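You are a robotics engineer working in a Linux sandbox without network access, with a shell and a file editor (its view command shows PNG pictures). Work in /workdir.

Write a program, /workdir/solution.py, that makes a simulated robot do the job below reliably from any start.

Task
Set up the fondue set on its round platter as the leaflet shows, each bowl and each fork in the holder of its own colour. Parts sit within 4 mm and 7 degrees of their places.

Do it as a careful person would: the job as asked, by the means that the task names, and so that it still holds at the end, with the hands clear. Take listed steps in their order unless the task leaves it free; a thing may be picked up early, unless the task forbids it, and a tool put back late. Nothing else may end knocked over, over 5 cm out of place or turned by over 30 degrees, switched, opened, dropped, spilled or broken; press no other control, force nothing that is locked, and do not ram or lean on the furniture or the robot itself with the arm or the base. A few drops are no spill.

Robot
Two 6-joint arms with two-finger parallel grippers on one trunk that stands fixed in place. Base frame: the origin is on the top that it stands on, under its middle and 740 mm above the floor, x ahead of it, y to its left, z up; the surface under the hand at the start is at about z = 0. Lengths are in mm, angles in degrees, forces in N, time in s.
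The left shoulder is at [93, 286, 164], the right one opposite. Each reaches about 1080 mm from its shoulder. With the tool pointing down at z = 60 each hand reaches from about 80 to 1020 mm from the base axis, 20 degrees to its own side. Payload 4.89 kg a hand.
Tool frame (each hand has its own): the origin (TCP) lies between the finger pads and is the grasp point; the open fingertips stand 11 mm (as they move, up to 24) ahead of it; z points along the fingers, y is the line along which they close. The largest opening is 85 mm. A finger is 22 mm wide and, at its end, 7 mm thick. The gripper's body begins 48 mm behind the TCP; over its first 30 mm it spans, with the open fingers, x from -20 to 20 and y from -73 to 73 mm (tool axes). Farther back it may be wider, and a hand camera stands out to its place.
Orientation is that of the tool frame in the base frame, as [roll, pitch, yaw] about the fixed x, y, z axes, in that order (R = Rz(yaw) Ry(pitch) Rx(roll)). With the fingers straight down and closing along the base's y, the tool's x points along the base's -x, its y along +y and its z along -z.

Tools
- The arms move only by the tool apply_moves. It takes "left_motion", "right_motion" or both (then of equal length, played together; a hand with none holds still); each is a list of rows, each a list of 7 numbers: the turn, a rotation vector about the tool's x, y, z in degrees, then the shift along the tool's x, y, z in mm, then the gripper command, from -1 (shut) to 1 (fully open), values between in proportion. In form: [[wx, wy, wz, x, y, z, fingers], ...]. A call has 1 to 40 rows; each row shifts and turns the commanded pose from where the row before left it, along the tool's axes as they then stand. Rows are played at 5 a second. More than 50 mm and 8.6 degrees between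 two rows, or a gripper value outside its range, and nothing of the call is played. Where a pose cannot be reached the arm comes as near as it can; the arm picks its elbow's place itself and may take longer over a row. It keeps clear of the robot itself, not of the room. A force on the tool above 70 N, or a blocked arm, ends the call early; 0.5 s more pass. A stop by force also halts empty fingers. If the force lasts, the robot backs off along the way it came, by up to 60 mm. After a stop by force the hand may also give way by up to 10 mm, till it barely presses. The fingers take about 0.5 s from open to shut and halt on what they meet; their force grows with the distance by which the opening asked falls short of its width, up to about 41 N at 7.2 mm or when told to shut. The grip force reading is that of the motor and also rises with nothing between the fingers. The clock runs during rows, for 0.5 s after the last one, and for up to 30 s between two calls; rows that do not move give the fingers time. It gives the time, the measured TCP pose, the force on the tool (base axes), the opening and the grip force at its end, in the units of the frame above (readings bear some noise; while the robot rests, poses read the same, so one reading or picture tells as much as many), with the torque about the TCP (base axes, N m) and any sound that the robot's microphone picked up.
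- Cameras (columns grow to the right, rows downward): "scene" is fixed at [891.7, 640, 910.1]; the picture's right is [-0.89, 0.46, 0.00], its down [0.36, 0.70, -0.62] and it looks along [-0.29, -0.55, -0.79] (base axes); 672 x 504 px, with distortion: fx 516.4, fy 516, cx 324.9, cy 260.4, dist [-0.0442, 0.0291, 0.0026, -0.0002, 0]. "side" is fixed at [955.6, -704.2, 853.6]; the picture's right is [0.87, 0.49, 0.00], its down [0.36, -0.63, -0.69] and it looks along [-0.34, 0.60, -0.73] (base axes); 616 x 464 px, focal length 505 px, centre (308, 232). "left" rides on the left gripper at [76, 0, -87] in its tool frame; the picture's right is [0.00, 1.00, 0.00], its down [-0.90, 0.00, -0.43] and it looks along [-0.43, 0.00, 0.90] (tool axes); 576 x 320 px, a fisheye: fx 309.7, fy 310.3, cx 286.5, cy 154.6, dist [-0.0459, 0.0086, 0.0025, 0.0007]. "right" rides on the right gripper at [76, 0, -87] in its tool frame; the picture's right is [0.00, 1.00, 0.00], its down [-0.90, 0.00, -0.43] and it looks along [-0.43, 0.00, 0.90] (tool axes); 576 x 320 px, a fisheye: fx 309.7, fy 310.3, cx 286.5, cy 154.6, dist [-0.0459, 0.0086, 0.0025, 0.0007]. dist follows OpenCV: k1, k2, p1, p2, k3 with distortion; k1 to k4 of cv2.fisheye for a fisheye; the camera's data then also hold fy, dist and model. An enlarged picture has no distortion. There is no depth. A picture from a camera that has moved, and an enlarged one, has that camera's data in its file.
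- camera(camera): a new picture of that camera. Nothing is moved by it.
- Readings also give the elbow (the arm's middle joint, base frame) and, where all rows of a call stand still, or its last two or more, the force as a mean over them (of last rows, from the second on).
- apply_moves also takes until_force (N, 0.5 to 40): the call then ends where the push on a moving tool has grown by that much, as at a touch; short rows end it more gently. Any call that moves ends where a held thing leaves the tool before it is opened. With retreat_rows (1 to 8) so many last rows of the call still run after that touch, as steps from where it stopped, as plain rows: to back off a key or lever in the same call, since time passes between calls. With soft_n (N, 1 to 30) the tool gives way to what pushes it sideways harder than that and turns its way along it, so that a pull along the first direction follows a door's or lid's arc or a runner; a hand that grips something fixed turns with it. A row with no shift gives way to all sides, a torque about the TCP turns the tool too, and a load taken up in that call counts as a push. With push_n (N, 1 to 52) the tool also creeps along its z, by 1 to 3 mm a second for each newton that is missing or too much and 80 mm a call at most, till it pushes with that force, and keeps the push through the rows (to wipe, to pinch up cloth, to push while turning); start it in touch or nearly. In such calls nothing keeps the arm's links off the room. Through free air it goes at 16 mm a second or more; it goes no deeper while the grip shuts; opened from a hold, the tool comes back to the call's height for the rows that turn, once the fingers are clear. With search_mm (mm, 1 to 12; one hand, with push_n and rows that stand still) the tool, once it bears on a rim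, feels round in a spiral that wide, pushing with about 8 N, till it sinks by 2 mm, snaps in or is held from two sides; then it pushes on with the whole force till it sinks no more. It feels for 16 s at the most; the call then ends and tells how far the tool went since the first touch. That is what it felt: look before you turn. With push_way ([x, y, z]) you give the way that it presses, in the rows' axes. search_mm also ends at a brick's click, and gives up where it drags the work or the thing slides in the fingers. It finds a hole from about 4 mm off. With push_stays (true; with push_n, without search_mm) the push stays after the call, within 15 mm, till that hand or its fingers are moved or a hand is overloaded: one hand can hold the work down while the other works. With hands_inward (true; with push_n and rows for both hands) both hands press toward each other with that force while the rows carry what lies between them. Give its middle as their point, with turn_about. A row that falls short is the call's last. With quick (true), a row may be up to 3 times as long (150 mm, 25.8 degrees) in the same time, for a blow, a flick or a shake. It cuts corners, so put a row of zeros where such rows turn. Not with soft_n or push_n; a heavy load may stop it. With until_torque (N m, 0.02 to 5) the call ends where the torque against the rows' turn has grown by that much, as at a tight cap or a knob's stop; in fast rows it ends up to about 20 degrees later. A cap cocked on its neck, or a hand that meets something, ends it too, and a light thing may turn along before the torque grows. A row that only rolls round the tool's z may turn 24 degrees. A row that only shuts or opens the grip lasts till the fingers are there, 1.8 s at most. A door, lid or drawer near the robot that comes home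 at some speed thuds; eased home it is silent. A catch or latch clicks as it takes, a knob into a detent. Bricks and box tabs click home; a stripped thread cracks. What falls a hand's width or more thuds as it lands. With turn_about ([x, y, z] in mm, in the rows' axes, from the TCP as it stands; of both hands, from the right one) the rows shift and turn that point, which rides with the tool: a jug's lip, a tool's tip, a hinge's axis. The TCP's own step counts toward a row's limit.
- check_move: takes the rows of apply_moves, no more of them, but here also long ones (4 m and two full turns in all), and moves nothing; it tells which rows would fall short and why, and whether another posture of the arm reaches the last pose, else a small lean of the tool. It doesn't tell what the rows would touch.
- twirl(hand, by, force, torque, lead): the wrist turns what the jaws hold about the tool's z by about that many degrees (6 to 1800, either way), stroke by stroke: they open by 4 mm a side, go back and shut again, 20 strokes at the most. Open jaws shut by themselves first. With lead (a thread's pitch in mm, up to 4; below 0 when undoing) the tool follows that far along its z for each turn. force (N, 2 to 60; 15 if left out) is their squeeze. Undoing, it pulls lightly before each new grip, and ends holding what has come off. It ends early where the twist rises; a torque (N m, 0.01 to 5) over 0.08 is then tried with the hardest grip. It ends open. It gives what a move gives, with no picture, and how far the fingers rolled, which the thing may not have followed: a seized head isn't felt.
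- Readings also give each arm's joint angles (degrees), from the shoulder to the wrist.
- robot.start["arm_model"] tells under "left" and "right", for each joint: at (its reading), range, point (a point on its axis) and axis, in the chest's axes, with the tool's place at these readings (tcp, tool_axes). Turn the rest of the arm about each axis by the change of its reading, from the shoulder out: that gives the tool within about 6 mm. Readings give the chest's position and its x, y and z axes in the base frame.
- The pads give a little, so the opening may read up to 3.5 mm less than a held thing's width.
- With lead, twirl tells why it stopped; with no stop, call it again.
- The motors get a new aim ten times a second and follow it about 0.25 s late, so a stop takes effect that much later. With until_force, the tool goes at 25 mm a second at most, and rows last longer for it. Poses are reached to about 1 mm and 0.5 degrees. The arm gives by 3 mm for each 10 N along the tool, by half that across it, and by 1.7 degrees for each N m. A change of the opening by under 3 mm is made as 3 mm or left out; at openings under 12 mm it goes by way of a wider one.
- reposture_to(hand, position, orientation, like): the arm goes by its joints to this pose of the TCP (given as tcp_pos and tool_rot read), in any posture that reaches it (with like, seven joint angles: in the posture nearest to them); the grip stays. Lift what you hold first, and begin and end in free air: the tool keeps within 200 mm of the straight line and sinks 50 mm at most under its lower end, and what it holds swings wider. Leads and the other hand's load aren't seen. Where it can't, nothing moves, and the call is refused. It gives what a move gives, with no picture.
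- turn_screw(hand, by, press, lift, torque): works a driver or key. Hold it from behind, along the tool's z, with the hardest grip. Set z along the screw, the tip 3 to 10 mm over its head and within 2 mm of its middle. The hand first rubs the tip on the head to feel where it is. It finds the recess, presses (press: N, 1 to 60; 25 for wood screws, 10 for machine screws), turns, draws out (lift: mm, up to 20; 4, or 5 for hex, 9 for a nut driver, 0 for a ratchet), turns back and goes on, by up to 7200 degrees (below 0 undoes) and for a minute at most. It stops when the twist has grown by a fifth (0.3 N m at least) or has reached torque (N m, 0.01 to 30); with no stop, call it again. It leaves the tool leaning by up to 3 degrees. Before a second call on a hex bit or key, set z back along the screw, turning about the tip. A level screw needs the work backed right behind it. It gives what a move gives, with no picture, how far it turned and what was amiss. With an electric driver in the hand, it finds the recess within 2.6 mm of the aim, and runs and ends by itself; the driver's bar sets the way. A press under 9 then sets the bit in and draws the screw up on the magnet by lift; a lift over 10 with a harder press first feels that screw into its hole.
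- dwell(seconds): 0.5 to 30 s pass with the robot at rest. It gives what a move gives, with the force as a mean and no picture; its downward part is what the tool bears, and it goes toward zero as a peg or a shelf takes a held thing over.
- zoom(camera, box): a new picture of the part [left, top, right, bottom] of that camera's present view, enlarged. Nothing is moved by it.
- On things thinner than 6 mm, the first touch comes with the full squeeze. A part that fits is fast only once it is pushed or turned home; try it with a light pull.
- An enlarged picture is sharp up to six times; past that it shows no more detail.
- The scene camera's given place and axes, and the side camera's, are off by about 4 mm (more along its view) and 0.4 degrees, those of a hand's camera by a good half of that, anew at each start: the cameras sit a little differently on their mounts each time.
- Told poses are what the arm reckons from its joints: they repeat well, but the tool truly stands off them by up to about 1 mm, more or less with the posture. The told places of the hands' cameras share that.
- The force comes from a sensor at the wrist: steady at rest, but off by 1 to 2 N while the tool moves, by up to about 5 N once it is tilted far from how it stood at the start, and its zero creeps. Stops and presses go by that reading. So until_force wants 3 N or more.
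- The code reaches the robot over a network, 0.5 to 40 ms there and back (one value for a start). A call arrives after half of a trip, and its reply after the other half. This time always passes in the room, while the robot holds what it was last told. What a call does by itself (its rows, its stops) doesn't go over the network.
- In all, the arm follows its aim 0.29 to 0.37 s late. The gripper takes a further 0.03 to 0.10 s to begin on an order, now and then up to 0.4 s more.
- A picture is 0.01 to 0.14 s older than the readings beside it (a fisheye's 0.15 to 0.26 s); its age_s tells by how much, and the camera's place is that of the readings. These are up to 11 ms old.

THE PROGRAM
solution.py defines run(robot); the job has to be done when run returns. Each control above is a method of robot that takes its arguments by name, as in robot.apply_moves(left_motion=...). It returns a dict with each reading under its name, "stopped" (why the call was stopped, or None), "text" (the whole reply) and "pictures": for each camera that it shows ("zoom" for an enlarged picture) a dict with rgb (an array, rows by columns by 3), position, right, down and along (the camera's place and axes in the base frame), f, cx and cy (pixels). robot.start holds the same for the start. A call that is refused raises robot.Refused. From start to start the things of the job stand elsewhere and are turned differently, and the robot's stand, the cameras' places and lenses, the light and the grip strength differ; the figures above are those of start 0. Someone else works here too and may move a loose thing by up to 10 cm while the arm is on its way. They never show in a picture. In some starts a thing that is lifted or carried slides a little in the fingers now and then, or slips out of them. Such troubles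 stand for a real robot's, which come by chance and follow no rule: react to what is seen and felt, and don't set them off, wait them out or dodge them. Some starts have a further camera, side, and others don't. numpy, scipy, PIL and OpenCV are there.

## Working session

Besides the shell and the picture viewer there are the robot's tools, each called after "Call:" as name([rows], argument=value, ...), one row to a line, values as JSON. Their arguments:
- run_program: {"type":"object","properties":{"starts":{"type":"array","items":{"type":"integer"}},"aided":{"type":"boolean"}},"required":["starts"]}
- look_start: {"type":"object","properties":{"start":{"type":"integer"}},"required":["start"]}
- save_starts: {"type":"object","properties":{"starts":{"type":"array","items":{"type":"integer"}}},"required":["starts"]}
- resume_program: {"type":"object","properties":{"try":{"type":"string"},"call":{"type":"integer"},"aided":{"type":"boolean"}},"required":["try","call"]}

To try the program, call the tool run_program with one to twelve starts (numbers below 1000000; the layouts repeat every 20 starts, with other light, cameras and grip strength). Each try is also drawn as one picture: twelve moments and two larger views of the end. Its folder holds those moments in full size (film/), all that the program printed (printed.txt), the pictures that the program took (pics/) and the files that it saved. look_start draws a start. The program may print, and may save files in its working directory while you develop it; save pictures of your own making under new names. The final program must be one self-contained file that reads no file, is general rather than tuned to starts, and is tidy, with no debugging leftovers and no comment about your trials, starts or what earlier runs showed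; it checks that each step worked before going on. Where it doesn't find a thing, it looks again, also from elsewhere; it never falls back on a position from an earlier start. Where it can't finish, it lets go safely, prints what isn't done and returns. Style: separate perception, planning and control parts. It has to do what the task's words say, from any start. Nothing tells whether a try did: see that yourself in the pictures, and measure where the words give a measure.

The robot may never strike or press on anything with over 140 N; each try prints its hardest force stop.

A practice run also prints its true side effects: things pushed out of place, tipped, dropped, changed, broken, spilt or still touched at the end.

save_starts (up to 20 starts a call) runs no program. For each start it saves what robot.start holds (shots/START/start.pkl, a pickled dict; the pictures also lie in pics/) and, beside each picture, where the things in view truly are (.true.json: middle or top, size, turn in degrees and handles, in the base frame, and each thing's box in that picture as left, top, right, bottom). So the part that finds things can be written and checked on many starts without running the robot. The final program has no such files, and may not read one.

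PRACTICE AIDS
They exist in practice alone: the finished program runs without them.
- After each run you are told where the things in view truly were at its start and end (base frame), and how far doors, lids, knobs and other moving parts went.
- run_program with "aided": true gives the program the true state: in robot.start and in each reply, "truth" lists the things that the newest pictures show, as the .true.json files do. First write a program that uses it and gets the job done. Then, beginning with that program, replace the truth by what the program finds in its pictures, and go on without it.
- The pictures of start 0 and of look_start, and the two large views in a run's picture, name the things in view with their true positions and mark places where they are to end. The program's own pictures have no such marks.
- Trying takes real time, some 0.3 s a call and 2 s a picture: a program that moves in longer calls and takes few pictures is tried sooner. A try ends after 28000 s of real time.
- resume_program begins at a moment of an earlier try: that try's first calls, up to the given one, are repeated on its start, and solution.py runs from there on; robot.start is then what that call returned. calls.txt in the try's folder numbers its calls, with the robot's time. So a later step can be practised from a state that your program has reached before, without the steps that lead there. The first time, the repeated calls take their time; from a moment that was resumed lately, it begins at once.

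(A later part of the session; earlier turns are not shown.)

```bash
cd /workdir && cat src/3_*.py
```

```text
# =============================================================================
# Perception: pictures, and fitting the shapes to them
# =============================================================================

def edge_field(image):
    """Thin edge ridges as (cos, sin) of twice their normal's angle, of strength 0 to 1."""
    across, along = (cv2.Sobel(image, cv2.CV_32F, *order) / 8 for order in ((1, 0), (0, 1)))
    xx, yy, xy = (across * across).sum(2), (along * along).sum(2), (across * along).sum(2)
    peak = cv2.dilate(np.sqrt(xx + yy), np.ones((3, 3), np.uint8)) + 1e-3
    weight = np.sqrt(xx + yy) / (peak ** 2 * (peak + 6))
    return np.dstack([(xx - yy) * weight, 2 * xy * weight])


def sample(image, pixels):
    """The image at an array of (column, row) pixels; zero outside it."""
    grid = np.asarray(pixels, np.float32).reshape(-1, pixels.shape[-2], 2)
    values = cv2.remap(image, grid, None, cv2.INTER_LINEAR, borderMode=cv2.BORDER_CONSTANT)
    return values.reshape(pixels.shape[:-1] + image.shape[2:])


def camera_pose(picture):
    u, _, vt = np.linalg.svd(np.array([picture[k] for k in ("right", "down", "along")], float).T)
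    return frame(picture["position"], u @ vt)


class View:
    """An undistorted picture, with the poses of its camera and of the hand that carries it."""

    def __init__(self, picture, tool, mount, opening=None, white=(200, 200, 200)):
        self.image = cv2.GaussianBlur(np.asarray(picture["rgb"], np.float32), (0, 0), 0.9)
        self.size = np.array(self.image.shape[1::-1])
        self.focal = float(picture["f"])
        self.centre = np.array([picture["cx"], picture["cy"]], float) - 0.5
        self.tool, self.mount, self.opening, self.white = tool, mount, opening, white
        self._fields, self._paints = {}, {}

    def seen_from(self, axes):
        """The same view with its poses given in another frame."""
        twin = copy(self)
        twin.tool = inv(axes) @ self.tool
        return twin

    @property
    def camera(self):
        return self.tool @ self.mount

    @property
    def eye(self):
        return self.camera[:3, 3]

    def project(self, points):
        local = carry(inv(self.camera), points)
        return local[..., :2] / np.maximum(local[..., 2:], 1e-3) * self.focal + self.centre

    def scale(self, point):
        """Pixels for each mm at this point."""
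        return self.focal / max(carry(inv(self.camera), point)[2], 30)

    def shows(self, points):
        """Whether each point is inside the picture and not behind the fingers."""
        pixels = self.project(points)
        inside = ((pixels > 3) & (pixels < self.size - 4)).all(-1)
        if self.opening is None:
            return inside
        return inside & ~hand_blocks(carry(inv(self.tool), points), self.mount[:3, 3], self.opening)

    @cached_property
    def free(self):
        """A mask of the pixels that show the table rather than the fingers."""
        grid = np.stack(np.meshgrid(*(np.arange(2, n, 5) for n in self.size)), -1)
        rays = np.dstack([(grid - self.centre) / self.focal, np.ones(grid.shape[:2])])
        far = carry(self.mount, 300 * rays.reshape(-1, 3))
        hidden = hand_blocks(far, self.mount[:3, 3], self.opening).reshape(grid.shape[:2])
        hidden = cv2.dilate(hidden.astype(np.float32), np.ones((3, 3), np.uint8))
        return 1 - cv2.resize(hidden, tuple(self.size))

    def edges_at(self, pixels, blur):
        """The edge field at these pixels, widened to about blur pixels."""
        level = max(0, round(2 * np.log2(blur)))
        width, cell = 2 ** (level / 2), 2 ** max(0, (level - 1) // 2)
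        if level not in self._fields:
            edges = edge_field(self.image)
            if level:
                edges = cv2.GaussianBlur(edges, (0, 0), np.sqrt(width ** 2 - 1))[::cell, ::cell] * width
                edges /= np.maximum(1, norm(edges, axis=2, keepdims=True))
            self._fields[level] = np.int16(edges * 10000)
        return sample(self._fields[level], pixels / np.float32(cell)) * np.float32(1e-4)

    def paint(self, name):
        """How much each pixel has this colour, from 0 to 1."""
        if name not in self._paints:
            hue, saturation, value = cv2.split(cv2.cvtColor(self.image / np.float32(self.white), cv2.COLOR_RGB2HSV))
            shades = [np.min([(width - np.abs(wrap(hue - centre))) / 50, saturation - pale, vivid - saturation,
                              value - dim, bright - value], axis=0)
                      for centre, width, pale, vivid, dim, bright in PAINTS[name]]
            self._paints[name] = np.uint8(255 * np.clip(10 * np.max(shades, axis=0) + 0.5, 0, 1))
        return self._paints[name] / np.float32(255)


def white_of(views):
    """The colour that grey things have in these views."""
    pixels = np.concatenate([view.image[::6, ::6][view.free[::6, ::6] > 0.99] for view in views])
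    pixels = pixels[(pixels.max(1) < 245) & (pixels.max(1) > np.percentile(pixels.max(1), 40))]
    saturation = np.ptp(pixels, axis=1) / pixels.max(1)
    low, high = np.percentile(saturation, [3, 20])
    return np.median(pixels[(saturation >= low) & (saturation <= high)], axis=0)


def painted(views, rings, pose):
    """The share of these rings (colour, r, z) that the views show in their colour."""
    shares = [np.zeros(1)]
    for view, (colour, r, z) in product(views, rings):
        points = carry(pose, revolve(r, z, r / 4))
        shares.append(sample(view.paint(colour), view.project(points))[view.shows(points)])
    return float(np.concatenate(shares).mean())


class Outline:
    """The edges of a model that one view shows: points, and normals in the picture."""

    def __init__(self, view, model, pose, others=()):
        self.view = view
        solids, points, ways, plain = placed(model, pose), [], [], []
        for solid, at in solids:
            edge, way = solid.edges(carry(inv(at), view.eye))
            points.append(carry(at, edge))
            ways.append(way @ at[:3, :3].T)
            plain.append(np.full(len(edge), solid.plain))
        points, ways, plain = map(np.concatenate, (points, ways, plain))
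        seen = view.shows(points)
        points, ways, plain = points[seen], ways[seen], plain[seen]
        for index, (solid, at) in enumerate(solids + list(others)):
            behind = plain & (solid.plain and index < len(solids))
            local, eye = carry(inv(at), points), carry(inv(at), view.eye)
            seen = np.ones(len(points), bool)
            seen[behind] = ~solid.blocks(local[behind], eye, behind=True)
            seen[~behind] = ~solid.blocks(local[~behind], eye)
            points, ways, plain = points[seen], ways[seen], plain[seen]
        self.points = carry(inv(pose), points)
        way = view.project(points + 0.1 * ways) - view.project(points)
        self.normals = way[:, ::-1] * [1, -1] / (norm(way, axis=1, keepdims=True) + 1e-9)
        self.scale = view.scale(points.mean(0)) if len(points) else 1.0

    def pixels(self, poses, every=1):
        local = (inv(self.view.camera) @ poses)[:, :3].astype(np.float32)
        local = local[..., :3] @ self.points[::every].T.astype(np.float32) + local[..., 3:]
        pixels = local[:, :2] * (np.float32(self.view.focal) / np.maximum(local[:, 2:], 1))
        return pixels.transpose(0, 2, 1) + self.view.centre.astype(np.float32)

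    def match(self, poses, blur, most=120):
        """How well edges run under the outline in each pose: about 0 (none) to 1."""
        every = 1 + len(self.points) // most
        found = self.view.edges_at(self.pixels(poses, every), blur * self.scale)
        x, y = self.normals[::every].T
        wanted = np.stack([x * x - y * y, 2 * x * y], 1).astype(np.float32)
        return found.reshape(len(poses), -1) @ wanted.ravel() / len(x)

    def slopes(self, pose, pivot):
        """How far each point moves along its normal for a unit step of the pose."""
        pixels = self.pixels(nudged(pose, 0.5 * np.vstack([np.eye(6), -np.eye(6)]), pivot))
        return ((pixels[:6] - pixels[6:]) * self.normals).sum(2).T / self.scale

    def misses(self, pose, gate):
        """The distance from each point to the nearest edge along its normal, and its weight."""
        reach = max(gate * self.scale, 1.2)
        steps = np.arange(-np.ceil(reach) - 1, np.ceil(reach) + 1.1, 0.5)
        probes = self.pixels(pose[None])[0][:, None] + steps[:, None] * self.normals[:, None]
        colours = sample(self.view.image, probes)
        change, steps = norm(colours[:, 2:] - colours[:, :-2], axis=2), steps[2:-2]
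        before, here, after = change[:, :-2], change[:, 1:-1], change[:, 2:]
        merit = ((here >= after) & (here > before)) * np.sqrt(here) * np.exp(-(steps / reach) ** 2)
        best = np.arange(len(probes)), merit.argmax(1)
        before, here, after = before[best], here[best], after[best]
        finer = 0.25 * (before - after) / np.minimum(before - 2 * here + after, -1e-6)
        weight = (merit[best] > 0) * here ** 2 / (here ** 2 + 16)
        return (steps[best[1]] + np.clip(finer, -0.5, 0.5)) / self.scale, weight


@dataclass
class Fit:
    pose: np.ndarray
    score: float = 0.0
    scores: list = field(default_factory=list)
    paint: float = 0.0

    @property
    def merit(self):
        return self.score + 0.6 * self.paint


def outlines(views, model, pose, others):
    found = [Outline(view, model, pose, others) for view in views]
    return [outline for outline in found if len(outline.points) >= 15]


def rate(views, model, pose, others=(), blur=0.4):
    """How well the views bear out the model in this pose."""
    seen = outlines(views, model, pose, others)
    scores = [float(outline.match(pose[None], blur, 1000)[0]) for outline in seen]
    weights = [len(outline.points) for outline in seen]
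    return Fit(pose, np.average(scores, weights=weights) if seen else 0.0, scores)


def search(seen, pose, pivot, spread, count):
    """The step within the spread that matches best, by sampling from coarse to fine."""
    random = np.random.default_rng(0)
    weights = np.array([len(outline.points) for outline in seen], float)
    slopes = np.vstack([outline.slopes(pose, pivot) for outline in seen])
    stiffness = slopes.T @ slopes / len(slopes)
    steps = random.uniform(-1, 1, (count, 6)) * spread
    steps[:count // 4] *= random.uniform(0, 1, (count // 4, 1))
    pixel = 1 / max(outline.scale for outline in seen)
    coarse = np.clip(np.sqrt(np.diag(stiffness) @ spread ** 2) / 8, 0.8, 6.0)
    for blur in np.geomspace(max(coarse, pixel), max(0.35, 0.7 * pixel), 7):
        poses = nudged(pose, steps, pivot)
        scores = weights @ [outline.match(poses, blur) for outline in seen] / weights.sum()
        order = np.argsort(0.02 * ((steps / spread) ** 2).sum(1) - scores)
        best = steps[order[:40]]
        scatter = inv(stiffness / (0.5 * blur) ** 2 + np.diag(9 / spread ** 2))
        noise = random.standard_normal((1200, 6)) @ np.linalg.cholesky(scatter).T
        steps = np.vstack([best, np.clip(np.repeat(best, 30, 0) + noise, -spread, spread)])
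    return best[0]


def fit(views, model, pose, spread, others=(), pivot=(0, 0, 0), axes=np.eye(4), count=5000):
    """Finds the model near the pose.

    spread: how far it may be shifted along and turned about the three axes (those
    of the frame axes); pivot: the model's point about which it turns.
    """
    spread = np.maximum(np.array(spread, float), 1e-3)
    moved = [view.seen_from(axes) for view in views]
    start, others = inv(axes) @ pose, placed(others, inv(axes))
    pivot = carry(start, pivot)
    seen = outlines(moved, model, start, others)
    if not seen:
        return Fit(pose)
    step = search(seen, start, pivot, spread, count)
    for gates in ((0.9, 0.7), (0.6, 0.5, 0.5)):
        seen = outlines(moved, model, nudged(start, step, pivot)[0], others)
        for gate in gates:
            now = nudged(start, step, pivot)[0]
            stiffness, pull = np.diag(9 / spread ** 2), -9 * step / spread ** 2
            for outline in seen:
                slopes = outline.slopes(now, pivot + step[:3])
                miss, weight = outline.misses(now, gate)
                noise = 0.3 + 0.7 / outline.scale
                weight = weight / (1 + (miss / (0.5 * gate + 0.3 / outline.scale)) ** 2) / noise ** 2
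                stiffness = stiffness + slopes.T @ (slopes * weight[:, None])
                pull = pull + slopes.T @ (weight * miss)
            step = step + np.linalg.solve(stiffness, pull)
    found = rate(moved, model, nudged(start, step, pivot)[0], others)
    return Fit(axes @ found.pose, found.score, found.scores)


class Overview:
    """A stretch of the table as several views from above show it, laid onto level planes."""
    CELL = 1.25

    def __init__(self, views, low=(230, -620), high=(820, 620)):
        self.views, self.low = views, np.array(low, float)
        self.size = tuple(int(n) for n in np.subtract(high, low) / self.CELL)
        self._edges = {}

    def _merge(self, images, z, treat=lambda layer: layer):
        """The sum of the images laid onto the plane at z, and how many show each place."""
        plane = np.array([[self.CELL, 0, self.low[0]], [0, self.CELL, self.low[1]], [0, 0, z], [0, 0, 1]])
        total = count = 0
        for view, image in zip(self.views, images):
            lens = np.array([[view.focal, 0, view.centre[0]], [0, view.focal, view.centre[1]], [0, 0, 1]])
            layer, free = (cv2.warpPerspective(each, lens @ inv(view.camera)[:3] @ plane, self.size,
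                                               flags=cv2.INTER_LINEAR | cv2.WARP_INVERSE_MAP)
                           for each in (image, view.free))
            free = cv2.erode(free, np.ones((5, 5), np.uint8))
            total, count = total + np.atleast_3d(treat(layer)) * free[..., None], count + free
        return total, count

    def _ring(self, radii, slack):
        half = int((max(radii) + 2 * slack) / self.CELL) + 1
        x, y = np.meshgrid(*[np.arange(-half, half + 1, dtype=np.float32) * self.CELL] * 2)
        r = np.hypot(x, y) + 1e-3
        ring = sum(np.exp(-0.5 * ((r - radius) / slack) ** 2) / radius for radius in radii)
        return ring / ring.sum(), x / r, y / r

    @staticmethod
    def _filter(image, kernel):
        return cv2.filter2D(image, -1, kernel, borderType=cv2.BORDER_CONSTANT)

    def rims(self, radii, z, slack=2.0):
        """For each place, how well edges match circles of these radii round it at height z."""
        if z not in self._edges:
            self._edges = dict(list(self._edges.items())[-1:])
            self._edges[z] = self._merge([view.image for view in self.views], z, edge_field)
        edges, count = self._edges[z]
        ring, x, y = self._ring(radii, slack)
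        votes = self._filter(edges[..., 0], ring * (x * x - y * y)) + self._filter(edges[..., 1], ring * 2 * x * y)
        return votes / np.maximum(self._filter(count, ring), 1.3)

    def paint(self, rings, support):
        """For each place, how well colours match these rings (colour, r, z) round it."""
        votes = 0
        for colour, r, z in rings:
            total, count = self._merge([view.paint(colour) for view in self.views], support + z)
            ring = self._ring([r], 1.2)[0]
            votes = votes + self._filter(total[..., 0], ring) / np.maximum(self._filter(count, ring), 1.3)
        return votes / len(rings)

    def bars(self, colour, length, z):
        """For each place, how well it is the middle of a narrow bar of this colour, lying at height z."""
        total, count = self._merge([view.paint(colour) for view in self.views], z)
        shares = total[..., 0] / np.maximum(count, 1.3)
        half = int((length / 2 + 16) / self.CELL)
        x, y = np.meshgrid(*[np.arange(-half, half + 1) * self.CELL] * 2)
        votes = []
        for angle in np.radians(np.arange(0, 180, 12)):
            along, across = np.abs([x * np.cos(angle) + y * np.sin(angle), y * np.cos(angle) - x * np.sin(angle)])
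            core, flanks = ((along < length / 2) & (np.abs(across - offset) < 3) for offset in (0, 14))
            votes.append(self._filter(shares, core / core.sum() - flanks / flanks.sum()))
        return np.max(votes, axis=0)

    def value(self, votes, points):
        return sample(votes, (points[..., :2] - self.low) / self.CELL)

    def peaks(self, votes, gap):
        """The places of the best votes, best first and at least gap apart."""
        votes = votes.copy()
        for _ in range(40):
            row, column = np.unravel_index(votes.argmax(), votes.shape)
            if votes[row, column] < 0.15:
                return
            yield self.low + self.CELL * np.array([column, row])
            cv2.circle(votes, (int(column), int(row)), int(gap / self.CELL), 0, -1)


def find_platter(overview):
    """The platter's pose, from its round edge and the pattern of its holders."""
    votes = overview.rims([PLATTER_RADIUS], PLATTER_TOP, 3) + overview.rims([31.3], PLATTER_TOP + 6, 2.5)
    holders = [(overview.rims([27.3], PLATTER_TOP + 6, 2.5), RING_PLACES),
               (overview.rims([7], PLATTER_TOP + 12, 2.5), SOCKET_PLACES)]
    fits = []
    for centre in islice(overview.peaks(votes, 30), 2):
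        poses = np.array([shift(*centre) @ turn(z=angle) for angle in range(360)])
        merit = sum(overview.value(rims, (poses[:, None] @ places)[..., 3]).mean(1) for rims, places in holders)
        fits.append(fit(overview.views, PLATTER, poses[merit.argmax()], (8, 8, 0, 0, 0, 4)))
    best = max(fits, key=lambda found: found.score, default=None)
    return best.pose if best and best.score > 0.18 else None


def find_parts(overview, kind, paint, allowed, supports, most=3):
    """Fits of a part that stands at one of these heights, at the places where the overview suggests it."""
    votes = np.max([overview.paint(paint, z) + (overview.rims(kind.rims, z + kind.height) * 2 if kind.rims else 0)
                    for z in supports], axis=0)
    low, high = min(supports), max(supports)
    model = CAP if kind.model is FORK else kind.model
    leans = (0,) if kind.stand else (0, 35 if kind.radius < 30 else 9)
    rise, spin, pivot = (high - low) / 2 + 4, 10 if kind.period else 0, (0, 0, paint[-1][2])
    fits = []
    for centre in islice(filter(allowed, overview.peaks(votes, 18)), most):
        pose = shift(*centre, (low + high) / 2 + 2)
        if kind.period:
            pose = best_turn(overview.views, kind.model, shift(*centre, high), kind.period)
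        found = max((fit(overview.views, model, pose, (7, 7, rise, lean, lean, spin), pivot=pivot) for lean in leans),
                    key=lambda found: found.score - 0.03 * (tilt(found.pose) > 0.1))
        found.paint = painted(overview.views, paint, found.pose)
        fits.append(found)
    return fits


def find_near(views, kind, paint, pose, others):
    """The fit of a part close to this pose."""
    found = fit(views, kind.model, pose, (6, 6, 8, 10, 10, 5 * bool(kind.period)), others)
    found.paint = painted(views, paint, found.pose)
    return found


def find_lying(overview, kind, paint, allowed, others, most=3):
    """Fits of a rod that lies on its side, level or propped on something."""
    views, middle, length = overview.views, np.mean(kind.bar), np.ptp(kind.bar)
    heights = [support + kind.radius for support in (0, MAT_TOP, PLATTER_TOP + 3)]
    layers = [overview.bars(paint[0][0], length, z) for z in heights]
    rings = [(paint[0][0], 2, z) for z in np.linspace(*kind.bar, 6)[1:-1]]

    def best_slope(level):
        poses = np.array([level @ turn(z=yaw) @ turn(y=90 + slope) @ shift(z=-middle)
                          for yaw, slope in product((-3, 0, 3), range(-18, 19, 6))])
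        seen = outlines(views, kind.model, poses[len(poses) // 2], ())
        scores = sum((outline.match(poses, 2.5) for outline in seen), np.zeros(len(poses))) / (len(seen) + 1)
        return Fit(poses[scores.argmax()], scores.max())

    fits = []
    for centre in islice(filter(allowed, overview.peaks(np.max(layers, axis=0), 25)), most):
        z = heights[np.argmax([overview.value(layer, centre[None]) for layer in layers])]
        guesses = [best_slope(shift(*centre, z) @ turn(z=angle)) for angle in range(0, 360, 9)]
        for guess in sorted(guesses, key=lambda guess: -guess.score)[:3]:
            fits.append(fit(views, kind.model, guess.pose, (12, 6, 10, 5, 8, 0), others, (0, 0, middle), guess.pose))
            fits[-1].paint = painted(views, rings, fits[-1].pose)
    return fits


def close_fit(views, kind, pose, others):
    """A loose part's pose from close views; one that stands level is set square on its support."""
    pivot, spin = (0, 0, kind.paint[-1][2]), 8 * bool(kind.period)
    lean = 9 if kind.stand else 20 if kind.radius < 30 else 6
    found = fit(views, kind.shown(pose), pose, (8, 8, 8, lean, lean, spin), others, pivot, pose, 9000)
    if tilt(found.pose) > 3 or kind.model is FORK:
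        return found
    x, y, z = carry(found.pose, pivot) - pivot
    support = min((0, MAT_TOP + bool(kind.stand), PLATTER_TOP), key=lambda height: abs(height - z))
    z, rise = (support, 0) if abs(support - z) < 2.5 else (z, 2)
    level = shift(x, y, z) @ turn(z=heading(found.pose))
    return fit(views, kind.shown(pose), level, (2, 2, rise, 0, 0, spin / 4), others, pivot, count=500)


def cap_edge(view, pose):
    """The height on a fork, taken to be in this pose, at which the hue changes from the wood's to the cap's."""
    z = np.arange(164, 205, 0.2)
    facing = np.degrees(np.arctan2(*carry(inv(pose), view.eye)[1::-1]))
    lines = [carry(pose @ polar(6.3, facing + angle), np.outer(z, (0, 0, 1))) for angle in range(-24, 25, 6)]
    colours = sample(view.image, view.project(np.array(lines))).mean(0, keepdims=True) / np.float32(view.white)
    colours = cv2.blur(colours, (9, 1))
    hue = cv2.cvtColor(colours, cv2.COLOR_RGB2HSV)[0, :, 0]
    change = np.minimum(np.abs(wrap(hue[16:] - hue[:-16])), 25)
    return z[8 + np.argmax(change ** 2 * norm(colours[0, 9:-7] - colours[0, 7:-9], axis=1))]


def held_fork(view, held):
    """A held fork's pose in the tool frame: its cap shows how far it has slid, its neck how far it has swung."""
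    pose = view.tool @ held
    swings = np.outer(np.arange(-12, 12, 0.1), [0, 0, 0, *view.tool[:3, 1]])
    for _ in range(2):
        pose = pose @ shift(z=cap_edge(view, pose) - CAP_EDGE)
        poses = nudged(pose, swings, carry(pose, (0, 0, CAP_EDGE)))
        scores = np.max([neck.match(poses, 0.4) for neck in outlines([view], NECK, pose, ())] or [[0]], axis=0)
        pose = poses[scores.argmax()]
    trace("  held fork", (inv(view.tool) @ pose - held)[:3, 3], scores.max())
    return inv(view.tool) @ pose if scores.max() > 0.25 else held


def held_pose(views, kind, held):
    """A held part's pose in the tool frame: about as it was, or else slid and turned between the pads."""
    if kind.model is FORK:
        return held_fork(views[0], held)
    tool, pivot = views[0].tool, carry(inv(held), (0, 0, 12))
    spreads = (((1.5, 3, 1.5, 2, 1, 1.5), (6, 3, 14, 4, 12, 3)) if kind.wall else
               ((1.5, 3, 1.5, 0.5, 3 if kind.stand else 1, 0), (6, 3, 14, 1, 12, 0)))
    still, slid = (fit(views, kind.model, tool @ held, spread, (), pivot, tool) for spread in spreads)
    trace("  held", *[x for f in (still, slid) for x in (carry(inv(tool) @ f.pose, pivot) - (0, 0, 12), rotation_vector(inv(tool) @ f.pose @ inv(held)), f.score)])
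    return inv(tool) @ (slid if slid.score > still.score + 0.04 else still).pose


def seated_fit(view, kind, paint, seat, others):
    """The fit of a part that the view shows in its seat; None if it is not there or sits askew."""
    lean, spin = 8 * (kind.model is FORK), 5 * bool(kind.period)
    pivot = (0, 0, 0 if lean else paint[-1][2])
    seated, free = (fit([view], kind.model, seat, spread, others, pivot)
                    for spread in ((3.5, 3.5, 1, lean, lean, spin), (7, 7, 9, 12, 12, spin)))
    share = painted([view], paint, seated.pose)
    trace("  verify", *[x for f in (seated, free) for x in (pt(inv(seat) @ f.pose), f.score)], share)
    return seated if seated.score > max(0.22, free.score - 0.12) and share > 0.4 else None


def best_turn(views, model, pose, period):
    """The turn about its own axis at which a part's handles or eyes match best."""
    return max((pose @ turn(z=angle) for angle in np.arange(0, period, 4)),
               key=lambda turned: rate(views, model, turned, blur=2.0).score)


def find_leaflet(views, platter):
    """The leaflet's pose on its stand, looked for between the platter and the robot."""
    guesses = [shift(platter[0, 3] - back, platter[1, 3] + aside)
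               for back, aside in product((100, 220), (-300, -150, 0, 150, 300))]
    best = max((fit(views, LEAFLET, guess, (70, 90, 0, 0, 0, 25)) for guess in guesses),
               key=lambda found: found.score * len(found.scores) ** 0.5)
    return best if best.score > 0.2 else None


def holder_colours(views, platter, places, r, z):
    """The colour of the holder at each of these places, each colour being used once."""
    shares = [[painted(views, [(colour, r, z)], platter @ at) for colour in COLOURS] for at in places]
    return [COLOURS[index] for index in linear_sum_assignment(shares, maximize=True)[1]]


def hand_eye(views, platter):
    """Corrects a hand camera's mount so that its views agree on one platter pose."""
    marks = np.array([carry(at, (0, 0, solid.height)) for solid, at in PLATTER[1:]])
    pivot, sightings = platter[:3, 3], []
    for view in views:
        found = fit([view], PLATTER, platter, (10, 10, 7, 1.5, 1.5, 2.5), pivot=(0, 0, 40), count=12000)
        shown = view.shows(carry(found.pose, marks))
        if found.score > 0.25 and shown.sum() >= 5:
            sightings.append((view, marks[shown], view.project(carry(found.pose, marks[shown]))))
    if len(sightings) < len(views) - 1:
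        return None
    told = views[0].mount

    def unpack(x):
        return (told @ nudged(np.eye(4), x[:6], np.zeros(3))[0],
                nudged(platter, [x[6], x[7], 0, 0, 0, x[8]], pivot)[0])

    def errors(x):
        mount, pose = unpack(x)
        misses = [0.1 * x[:6] / [3, 3, 3, 0.5, 0.5, 0.5]]
        for view, points, pixels in sightings:
            view.mount = mount
            misses.append((view.project(carry(pose, points)) - pixels).ravel() / view.scale(pivot))
        return np.concatenate(misses)

    solution = least_squares(errors, np.zeros(9), loss="soft_l1", f_scale=0.3)
    return unpack(solution.x) if np.percentile(np.abs(solution.fun), 90) < 0.8 else None
```

```bash
cd /workdir && cat src/4_*.py src/5_*.py
```

```text
# =============================================================================
# Planning: room for the arm, grips and ways
# =============================================================================

APPROACH, RELEASE = 16.0, 8.0   # how much wider than a part the fingers open to take it and to let it go
HOVER = 18.0                    # how high over its holder a part is looked at
SEATED = 2.5                    # how far above its seat a part may stop and count as home
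CRUISE = 80.0                   # the height of loose things, which may have been moved into the way


def camera_at(x, y, z, yaw=0.0, pitch=CAMERA_PITCH):
    """The tool pose that puts the hand's camera at this place; by default it looks straight down."""
    return shift(x, y, z) @ turn(z=yaw) @ DOWN @ turn(y=pitch) @ frame(-CAMERA_PLACE)


def surroundings(kind, pose, margin):
    """Points that enclose a part, to aim a picture at."""
    reach = kind.radius * (1.25 if kind.period else 1) + margin
    return carry(pose, np.vstack([revolve(reach, z, reach / 2) for z in (0, kind.height)]))


def box_points(low, high, spacing):
    return np.stack(np.meshgrid(*(segment(a, b, spacing) for a, b in zip(low, high))), -1).reshape(-1, 3)


@lru_cache(maxsize=None)
def hand_points(opening):
    """Points on the front faces and the long edges of the hand."""
    points = []
    for low, high in hand_boxes(min(opening, WIDEST)):
        grid = box_points(low, high, 4 if high[2] > -45 else 8)
        points.append(grid[(grid[:, 2] == high[2]) | ((grid == low) | (grid == high))[:, :2].all(1)])
    return np.concatenate(points)


def hand_bulk(tool, opening):
    """Points that fill the hand and the wrist behind it, for the other hand to keep off."""
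    boxes = [*hand_boxes(opening), ((-48, -48, -290), (48, 48, -150))]
    return carry(tool, np.concatenate([box_points(low, high, 4) for low, high in boxes]))


class Limb:
    """The links of one arm: where they stand for a pose of the tool, and what it can reach."""
    UPPER, FORE, SHOULDER_HEIGHT, THICKNESS = 425.0, 392.0, 164.0, 38.0
    BALL = np.concatenate([revolve(48 * np.sin(a), -48 * np.cos(a), 18) for a in np.linspace(0, 1.6, 5)])

    def __init__(self, base):
        self.base = np.array(base, float)
        self.side = np.sign(self.base[1])
        self.obstacle = np.zeros((0, 3))    # points that the upper arm has to keep off

    def bearing(self, pose):
        """The direction in which the arm reaches out to this pose."""
        x, y = pose[:2, 3] - self.base
        return np.degrees(np.arctan2(y, x))

    def wrist_turn(self, pose):
        """The tool's heading against the arm's; the wrist cannot pass through a half turn."""
        return wrap(heading(pose) - self.bearing(pose))

    def way(self, start, goal, stride, swing):
        """Poses along the straight line to the goal, turning the way that the wrist allows."""
        first, last = (self.bearing(pose) + self.wrist_turn(pose) for pose in (start, goal))
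        lean = turn(z=-first) @ frame(axes=start[:3, :3])
        change = rotation_vector(inv(lean) @ turn(z=-last) @ goal)
        offset = goal[:3, 3] - start[:3, 3]
        count = max(1, int(np.ceil(max(norm(offset) / stride, (abs(last - first) + norm(change)) / swing))))
        return [frame(start[:3, 3] + t * offset) @ turn(z=first + t * (last - first)) @ lean @ turn(*t * change)
                for t in np.arange(1, count + 1) / count]

    def _wrist(self, tool):
        """The wrist's two joints behind the tool, and the axes of the plane in which the arm bends."""
        centre = carry(tool, (0, 0, -242))
        x, y = centre[:2] - self.base
        angle = np.arctan2(y, x) + self.side * np.arcsin(133 / max(np.hypot(x, y), 134))
        ahead, across = np.array([np.cos(angle), np.sin(angle), 0]), np.array([-np.sin(angle), np.cos(angle), 0])
        outward = np.cross(tool[:3, 2], across)
        return centre, centre - 100 * outward / max(norm(outward), 1e-6), ahead, self.side * across

    def spare(self, tool):
        """The room left before the arm is stretched out or its upper part meets the obstacle."""
        _, joint, ahead, outside = self._wrist(tool)
        shoulder = np.append(self.base, self.SHOULDER_HEIGHT) - 138 * outside
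        out, up = (joint - shoulder) @ ahead, joint[2] - shoulder[2]
        span = np.hypot(out, up)
        bend = (self.UPPER ** 2 + span ** 2 - self.FORE ** 2) / (2 * self.UPPER * span)
        rise = np.arctan2(up, out) + np.arccos(np.clip(bend, -1, 1))
        gaps = norm(np.cross(self.obstacle - shoulder, np.cos(rise) * ahead + [0, 0, np.sin(rise)]), axis=1)
        return min(self.UPPER + self.FORE - 9 - span, gaps.min(initial=np.inf) - self.THICKNESS)

    def strain(self, tool):
        """A cost for coming near the arm's limits; infinite beyond them."""
        spare, twist = self.spare(tool), self.wrist_turn(tool)
        if spare < 0 or abs(twist) > 148:
            return np.inf
        return (max(0.0, 20 - spare) / 2.5) ** 2 + (twist / 120) ** 2

    def points(self, tool, opening):
        """Points on the underside of the hand and the wrist."""
        centre, joint, _, outside = self._wrist(tool)
        spine = np.vstack([segment(centre, joint, 30), segment(joint - 20 * outside, joint + 150 * outside, 30)])
        return np.vstack([carry(tool, hand_points(round(opening))), (spine[:, None] + self.BALL).reshape(-1, 3)])


class Terrain:
    """The height of everything on the table, grown by several margins."""
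    CELL, LOW, SIZE = 2.0, np.array([0.0, -900.0]), np.array([550, 900])
    PENALTIES = {1: 1000.0, 4: 30.0, 8: 8.0, 14: 2.0}
    TRAVEL = 22

    def __init__(self, points):
        heights = np.full(self.SIZE, -100, np.float32)
        np.maximum.at(heights, self._cells(points), points[:, 2])
        self.levels = {}
        for margin in (*self.PENALTIES, self.TRAVEL):
            size = 2 * int(margin / self.CELL) + 1
            disc = cv2.getStructuringElement(cv2.MORPH_ELLIPSE, (size, size))
            self.levels[margin] = cv2.dilate(heights, disc) + margin

    def _cells(self, points):
        return tuple(np.clip((points[:, :2] - self.LOW) / self.CELL, 0, self.SIZE - 1).astype(int).T)

    def crowding(self, points):
        """A cost for coming near things; 1000 or more for touching them or the table."""
        cells = self._cells(points)
        counts = [(self.levels[margin][cells] > points[:, 2]).sum() for margin in self.PENALTIES]
        return (sum(penalty * (1 + count / 100) for penalty, count in zip(self.PENALTIES.values(), counts) if count)
                + 1000 * (points[:, 2].min() < 0.5))

    def lift(self, points, margin=TRAVEL, lowest=MAT_TOP):
        """How much higher the points have to be to pass over everything."""
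        floor = np.maximum(self.levels[margin][self._cells(points)], lowest + margin)
        return max(0.0, float((floor - points[:, 2]).max()))


def route(terrain, limb, start, goal, opening, load):
    """Poses that lead up from the start, over or round what is in the way, and down to the goal."""
    def profile(corners):
        poses = [start] + [pose for a, b in zip(corners, corners[1:]) for pose in limb.way(a, b, 20, 7)]
        lifts = [terrain.lift(np.vstack([limb.points(pose, opening), carry(pose, load)]), lowest=CRUISE)
                 for pose in poses]
        need = np.pad([pose[2, 3] for pose in poses] + np.array(lifts), 1, "edge")
        need = np.max([need[:-2], need[1:-1], need[2:]], axis=0)
        need = np.minimum(np.maximum.accumulate(need), np.maximum.accumulate(need[::-1])[::-1])
        poses = [shift(z=z - pose[2, 3]) @ pose for z, pose in zip(need, poses)]
        short = max(0.0, min(limb.spare(start), limb.spare(goal), 16) - 1 - min(map(limb.spare, poses)))
        return 20 * len(poses) + 3 * need.max() + 200 * short, short, poses

    ways = [profile([start, goal])]
    if ways[0][1] or max(pose[2, 3] for pose in ways[0][2]) > max(start[2, 3], goal[2, 3]) + 110:
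        line = limb.way(start, goal, 20, 7)
        along = np.arctan2(*(goal - start)[1::-1, 3])
        for share, aside in product((0.3, 0.55, 0.8), (-200, -130, -70, 70, 130, 200)):
            via = shift(-aside * np.sin(along), aside * np.cos(along)) @ line[int(share * len(line))]
            ways.append(profile([start, via, goal]))
    poses = min(ways, key=lambda way: way[0])[2]
    return [poses[0], *poses, poses[-1], goal]


def viewpoints(terrain, limb, pose, kind, hover, opening):
    """Two tool poses from which to look at a part: one off to the side, then the one over its grip."""
    def clear(tool):
        return shift(z=terrain.lift(limb.points(tool, opening), 14)) @ tool

    hover, top = clear(hover), carry(pose, (0, 0, kind.height))
    drop = carry(hover, CAMERA_PLACE)[2] - top[2] + 40
    middle = carry(inv(hover), top)[1]
    sides = [clear(shift(-back, 0, 40) @ hover @ shift(-15, middle + side * 0.45 * drop))
             for back, side in product((0, 30, 60), (-1, 1))]
    return min(sides, key=lambda tool: tool[2, 3] + 0.3 * apart(tool, hover)
               + 0.1 * norm(tool[:2, 3] - limb.base) + 3 * limb.strain(tool)), hover


def grips(kind):
    """The tool poses, in the part's frame, by which it can be held, with a cost for each."""
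    reach = finger_reach(kind.width)
    if kind.wall:
        return [(polar(kind.wall, spot, kind.tips + reach) @ turn(z=side) @ DOWN, 0.0)
                for spot, side in product(kind.spots, (90, 270))]
    bite = min(8.0, (kind.height - kind.tips) / 2)
    return [(turn(z=spot) @ shift(z=kind.tips + bite + abs(lean) / 20) @ DOWN @ turn(y=lean) @ shift(z=bite - reach),
             (lean / 7) ** 2) for spot, lean in product(kind.spots, range(-40, 41, 10))]


def cross_grips(kind):
    """Grips from above on a lying rod, with its foot on the camera's side; a skewed one swings it round."""
    return [(shift(kind.radius - 2.2 - finger_reach(kind.width), 0, kind.waist) @ turn(y=90) @ turn(z=skew),
             abs(skew) / 2) for skew in (0, -16, 16, -32, 32)]


def squeezed(held, grip):
    """Where a part comes to lie in the tool frame when the pads close on it and square it up."""
    roll = np.degrees(np.arcsin(held[1, 2]))
    axis = np.cross(held[:3, 2], (0, 1, 0))
    squared = nudged(held, [0, 0, 0, *(-roll * axis / norm(axis))], np.zeros(3))[0]
    return shift(y=-(squared @ grip)[1, 3]) @ squared


def posture_cost(terrain, limb, tool, opening, rise):
    strain = max(limb.strain(tool), limb.strain(shift(z=rise) @ tool))
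    return strain if np.isinf(strain) else strain + terrain.crowding(limb.points(tool, opening))


def choose_spin(terrain, limb, kind, seat, held):
    """The turn about its axis in which a held part is best set down, and its cost."""
    spins = np.arange(0, 360, kind.period or 15)
    costs = [posture_cost(terrain, limb, seat @ turn(z=spin) @ inv(held), kind.width + RELEASE, kind.depth + HOVER)
             for spin in spins]
    return spins[np.argmin(costs)], min(costs)


def choose_grip(source, target, limb, kind, pose, seat, planned=None):
    """The grip that leaves the hand most room both where the part lies and where it goes (if it has a seat)."""
    picks = [(cost + 600 * (pose @ grip)[2, 1] ** 2 - 5 * np.array_equal(grip, planned)
              + posture_cost(source, limb, pose @ grip, kind.width + APPROACH, 80), index, grip)
             for index, (grip, cost) in enumerate(cross_grips(kind) if seat is None else grips(kind))]
    best_cost, best = 1000.0, None
    for cost, _, grip in sorted(picks)[:40]:
        if cost < best_cost and seat is not None:
            cost += choose_spin(target, limb, kind, seat, inv(grip))[1]
        if cost < best_cost:
            best_cost, best = cost, grip
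    return best, best_cost


def meeting_pose(terrain, giver, taker, held, load):
    """The pose in which one hand, pointing level, holds a rod upright for the other to take from above."""
    options = []
    for x, y in product((520, 570, 620), (60, 130, 200, 270)):
        place = shift(x, y * giver.side, 230)
        tool = place @ turn(z=giver.bearing(place)) @ DOWN @ turn(y=-90)
        tool = shift(z=terrain.lift(np.vstack([giver.points(tool, WIDEST), carry(tool @ held, load)]))) @ tool
        above = shift(*tool[:2, 3], tool[2, 3] + 200) @ DOWN
        options.append((giver.strain(tool) - min(taker.spare(above), 60) - 0.1 * x, len(options), tool))
    return min(options)[2]


def offsets(play, count=16):
    """Sideways offsets at which to try a hole: first none, then on a widening spiral."""
    return [polar(play * np.sqrt(k), 137.5 * k)[:2, 3] for k in range(count)]


# =============================================================================
# The scene: what is known of the parts and where they belong
# =============================================================================

@dataclass(eq=False)
class Part:
    """A part of the set. Its seat is given in the platter's frame, and so is its pose once it is fitted."""
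    sort: str
    seat: np.ndarray
    colour: str = ""
    holder: "Part" = None       # the part that it is centred on
    cover: "Part" = None        # the part that hides it or rests on it
    pose: np.ndarray = None
    fitted: bool = False
    left_at: np.ndarray = None  # where it was last let go
    stood_at: np.ndarray = None  # where a rod last stood in its stand
    missed_at: list = field(default_factory=list)

    @property
    def name(self):
        return f"{self.colour} {self.sort}".strip()

    @property
    def kind(self):
        return KINDS[self.sort]

    @property
    def paint(self):
        return [(colour or self.colour, r, z) for colour, r, z in self.kind.paint]

    @property
    def is_standing_rod(self):
        return self.kind.stand is not None and tilt(self.pose) < 20

    @property
    def is_lying_rod(self):
        return self.kind.stand is not None and tilt(self.pose) > 55

    def raised(self, height):
        """Its pose when lifted: along its own axis out of a stand, else straight up."""
        return self.pose @ shift(z=height) if self.is_standing_rod else shift(z=height) @ self.pose

    def home(self):
        """The pose in which it is set down again where it was taken from."""
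        if not self.is_standing_rod:
            return self.pose
        return upright(self.pose @ shift(z=0.45 * self.kind.stand.height), self.pose[2, 3])


def parts_list(ring_colours, tube_colours):
    """The parts in the leaflet's order."""
    guard = Part("guard", shift(z=173))
    pan = Part("pan", shift(z=108), cover=guard)
    trivet = Part("trivet", shift(z=104), cover=pan)
    crown = Part("crown", shift(z=50), cover=trivet)
    cup = Part("cup", shift(z=PLATTER_TOP), cover=crown)
    tin = Part("tin", shift(z=26), holder=cup, cover=crown)
    crown.holder, pan.holder, guard.holder = cup, trivet, pan
    return ([cup, tin, crown] + [Part("leg", at @ shift(z=1), cover=trivet) for at in SOCKET_PLACES] + [trivet]
            + [Part("bowl", at, colour) for at, colour in zip(RING_PLACES, ring_colours)] + [pan, guard]
            + [Part("fork", at, colour) for at, colour in zip(TUBE_PLACES, tube_colours)])


class Scene:
    """The platter, the parts, and the other things that the hands have to keep off."""

    def __init__(self):
        self.platter, self.parts, self.stands = None, [], []
        self.leaflet = self.other_hand = np.zeros((0, 3))

    def pose_of(self, part):
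        return self.platter @ part.pose if part.fitted else part.pose

    def seat_of(self, part):
        """The part's seat: on the part that carries it, as near the platter's middle as its play allows."""
        offset = part.holder.pose[:2, 3] if part.holder and part.holder.fitted else np.zeros(2)
        share = max(0.0, 1 - (part.kind.play - 0.5) / (norm(offset) + 1e-6))
        return self.platter @ shift(*share * offset) @ part.seat

    def is_seated(self, part, pose):
        """Whether the part, in this pose, sits in its place."""
        kind, error = part.kind, inv(self.seat_of(part)) @ pose
        askew = abs(wrap(heading(error), kind.period)) if kind.period else 0.0
        return norm(error[:2, 3]) < 3.5 and abs(error[2, 3]) < 2.5 and tilt(error) < 2.5 + 1.5 * kind.lean and askew < 5

    def note_fitted(self, part, pose):
        part.pose, part.fitted = inv(self.platter) @ pose, True

    def note_loose(self, part, pose):
        """Notes where a loose part is, and the stand under it if it is a rod standing on a mat."""
        part.pose, part.fitted = pose, False
        if pose is not None and part.is_standing_rod and pose[2, 3] < MAT_TOP + 7:
            part.stood_at, at = pose, upright(part.home(), MAT_TOP)
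            self.stands = [each for each in self.stands if apart(each[1], at) > 19] + [(part.kind.stand, at)]

    def assembly(self, *without):
        """The platter with the parts that sit firmly on it, as one model."""
        return PLATTER + [each for part in self.parts if part.fitted and part.sort != "fork" and part not in without
                          for each in placed(part.kind.model, part.pose)]

    def solids(self, *without):
        known = [(PLATTER, self.platter)] + [(part.kind.model, self.pose_of(part)) for part in self.parts
                                             if part.pose is not None and part not in without]
        return [each for model, pose in known for each in placed(model, pose)]

    def terrain(self, *without, other_hand=True):
        points = [carry(at, solid.skin) for solid, at in self.solids(*without) + self.stands] + [self.leaflet]
        return Terrain(np.vstack(points + [self.other_hand] * other_hand))

    @contextmanager
    def keeping_off(self, other_hand):
        self.other_hand = other_hand
        try:
            yield
        finally:
            self.other_hand = np.zeros((0, 3))

    def is_on_platter(self, place):
        return norm(place - self.platter[:2, 3]) < PLATTER_RADIUS

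    def is_vacant(self, place, part):
        """Whether the part may be at this place, for all that is known of the others."""
        for other in self.parts:
            if other is not part and other.pose is not None and not (other.fitted and other.pose[2, 3] > 100):
                axis = carry(self.pose_of(other), segment((0, 0, other.paint[0][2]), (0, 0, other.paint[-1][2]), 5))
                if norm(axis[:, :2] - place, axis=1).min() < other.kind.radius + part.kind.radius / 2:
                    return False
        return True
```

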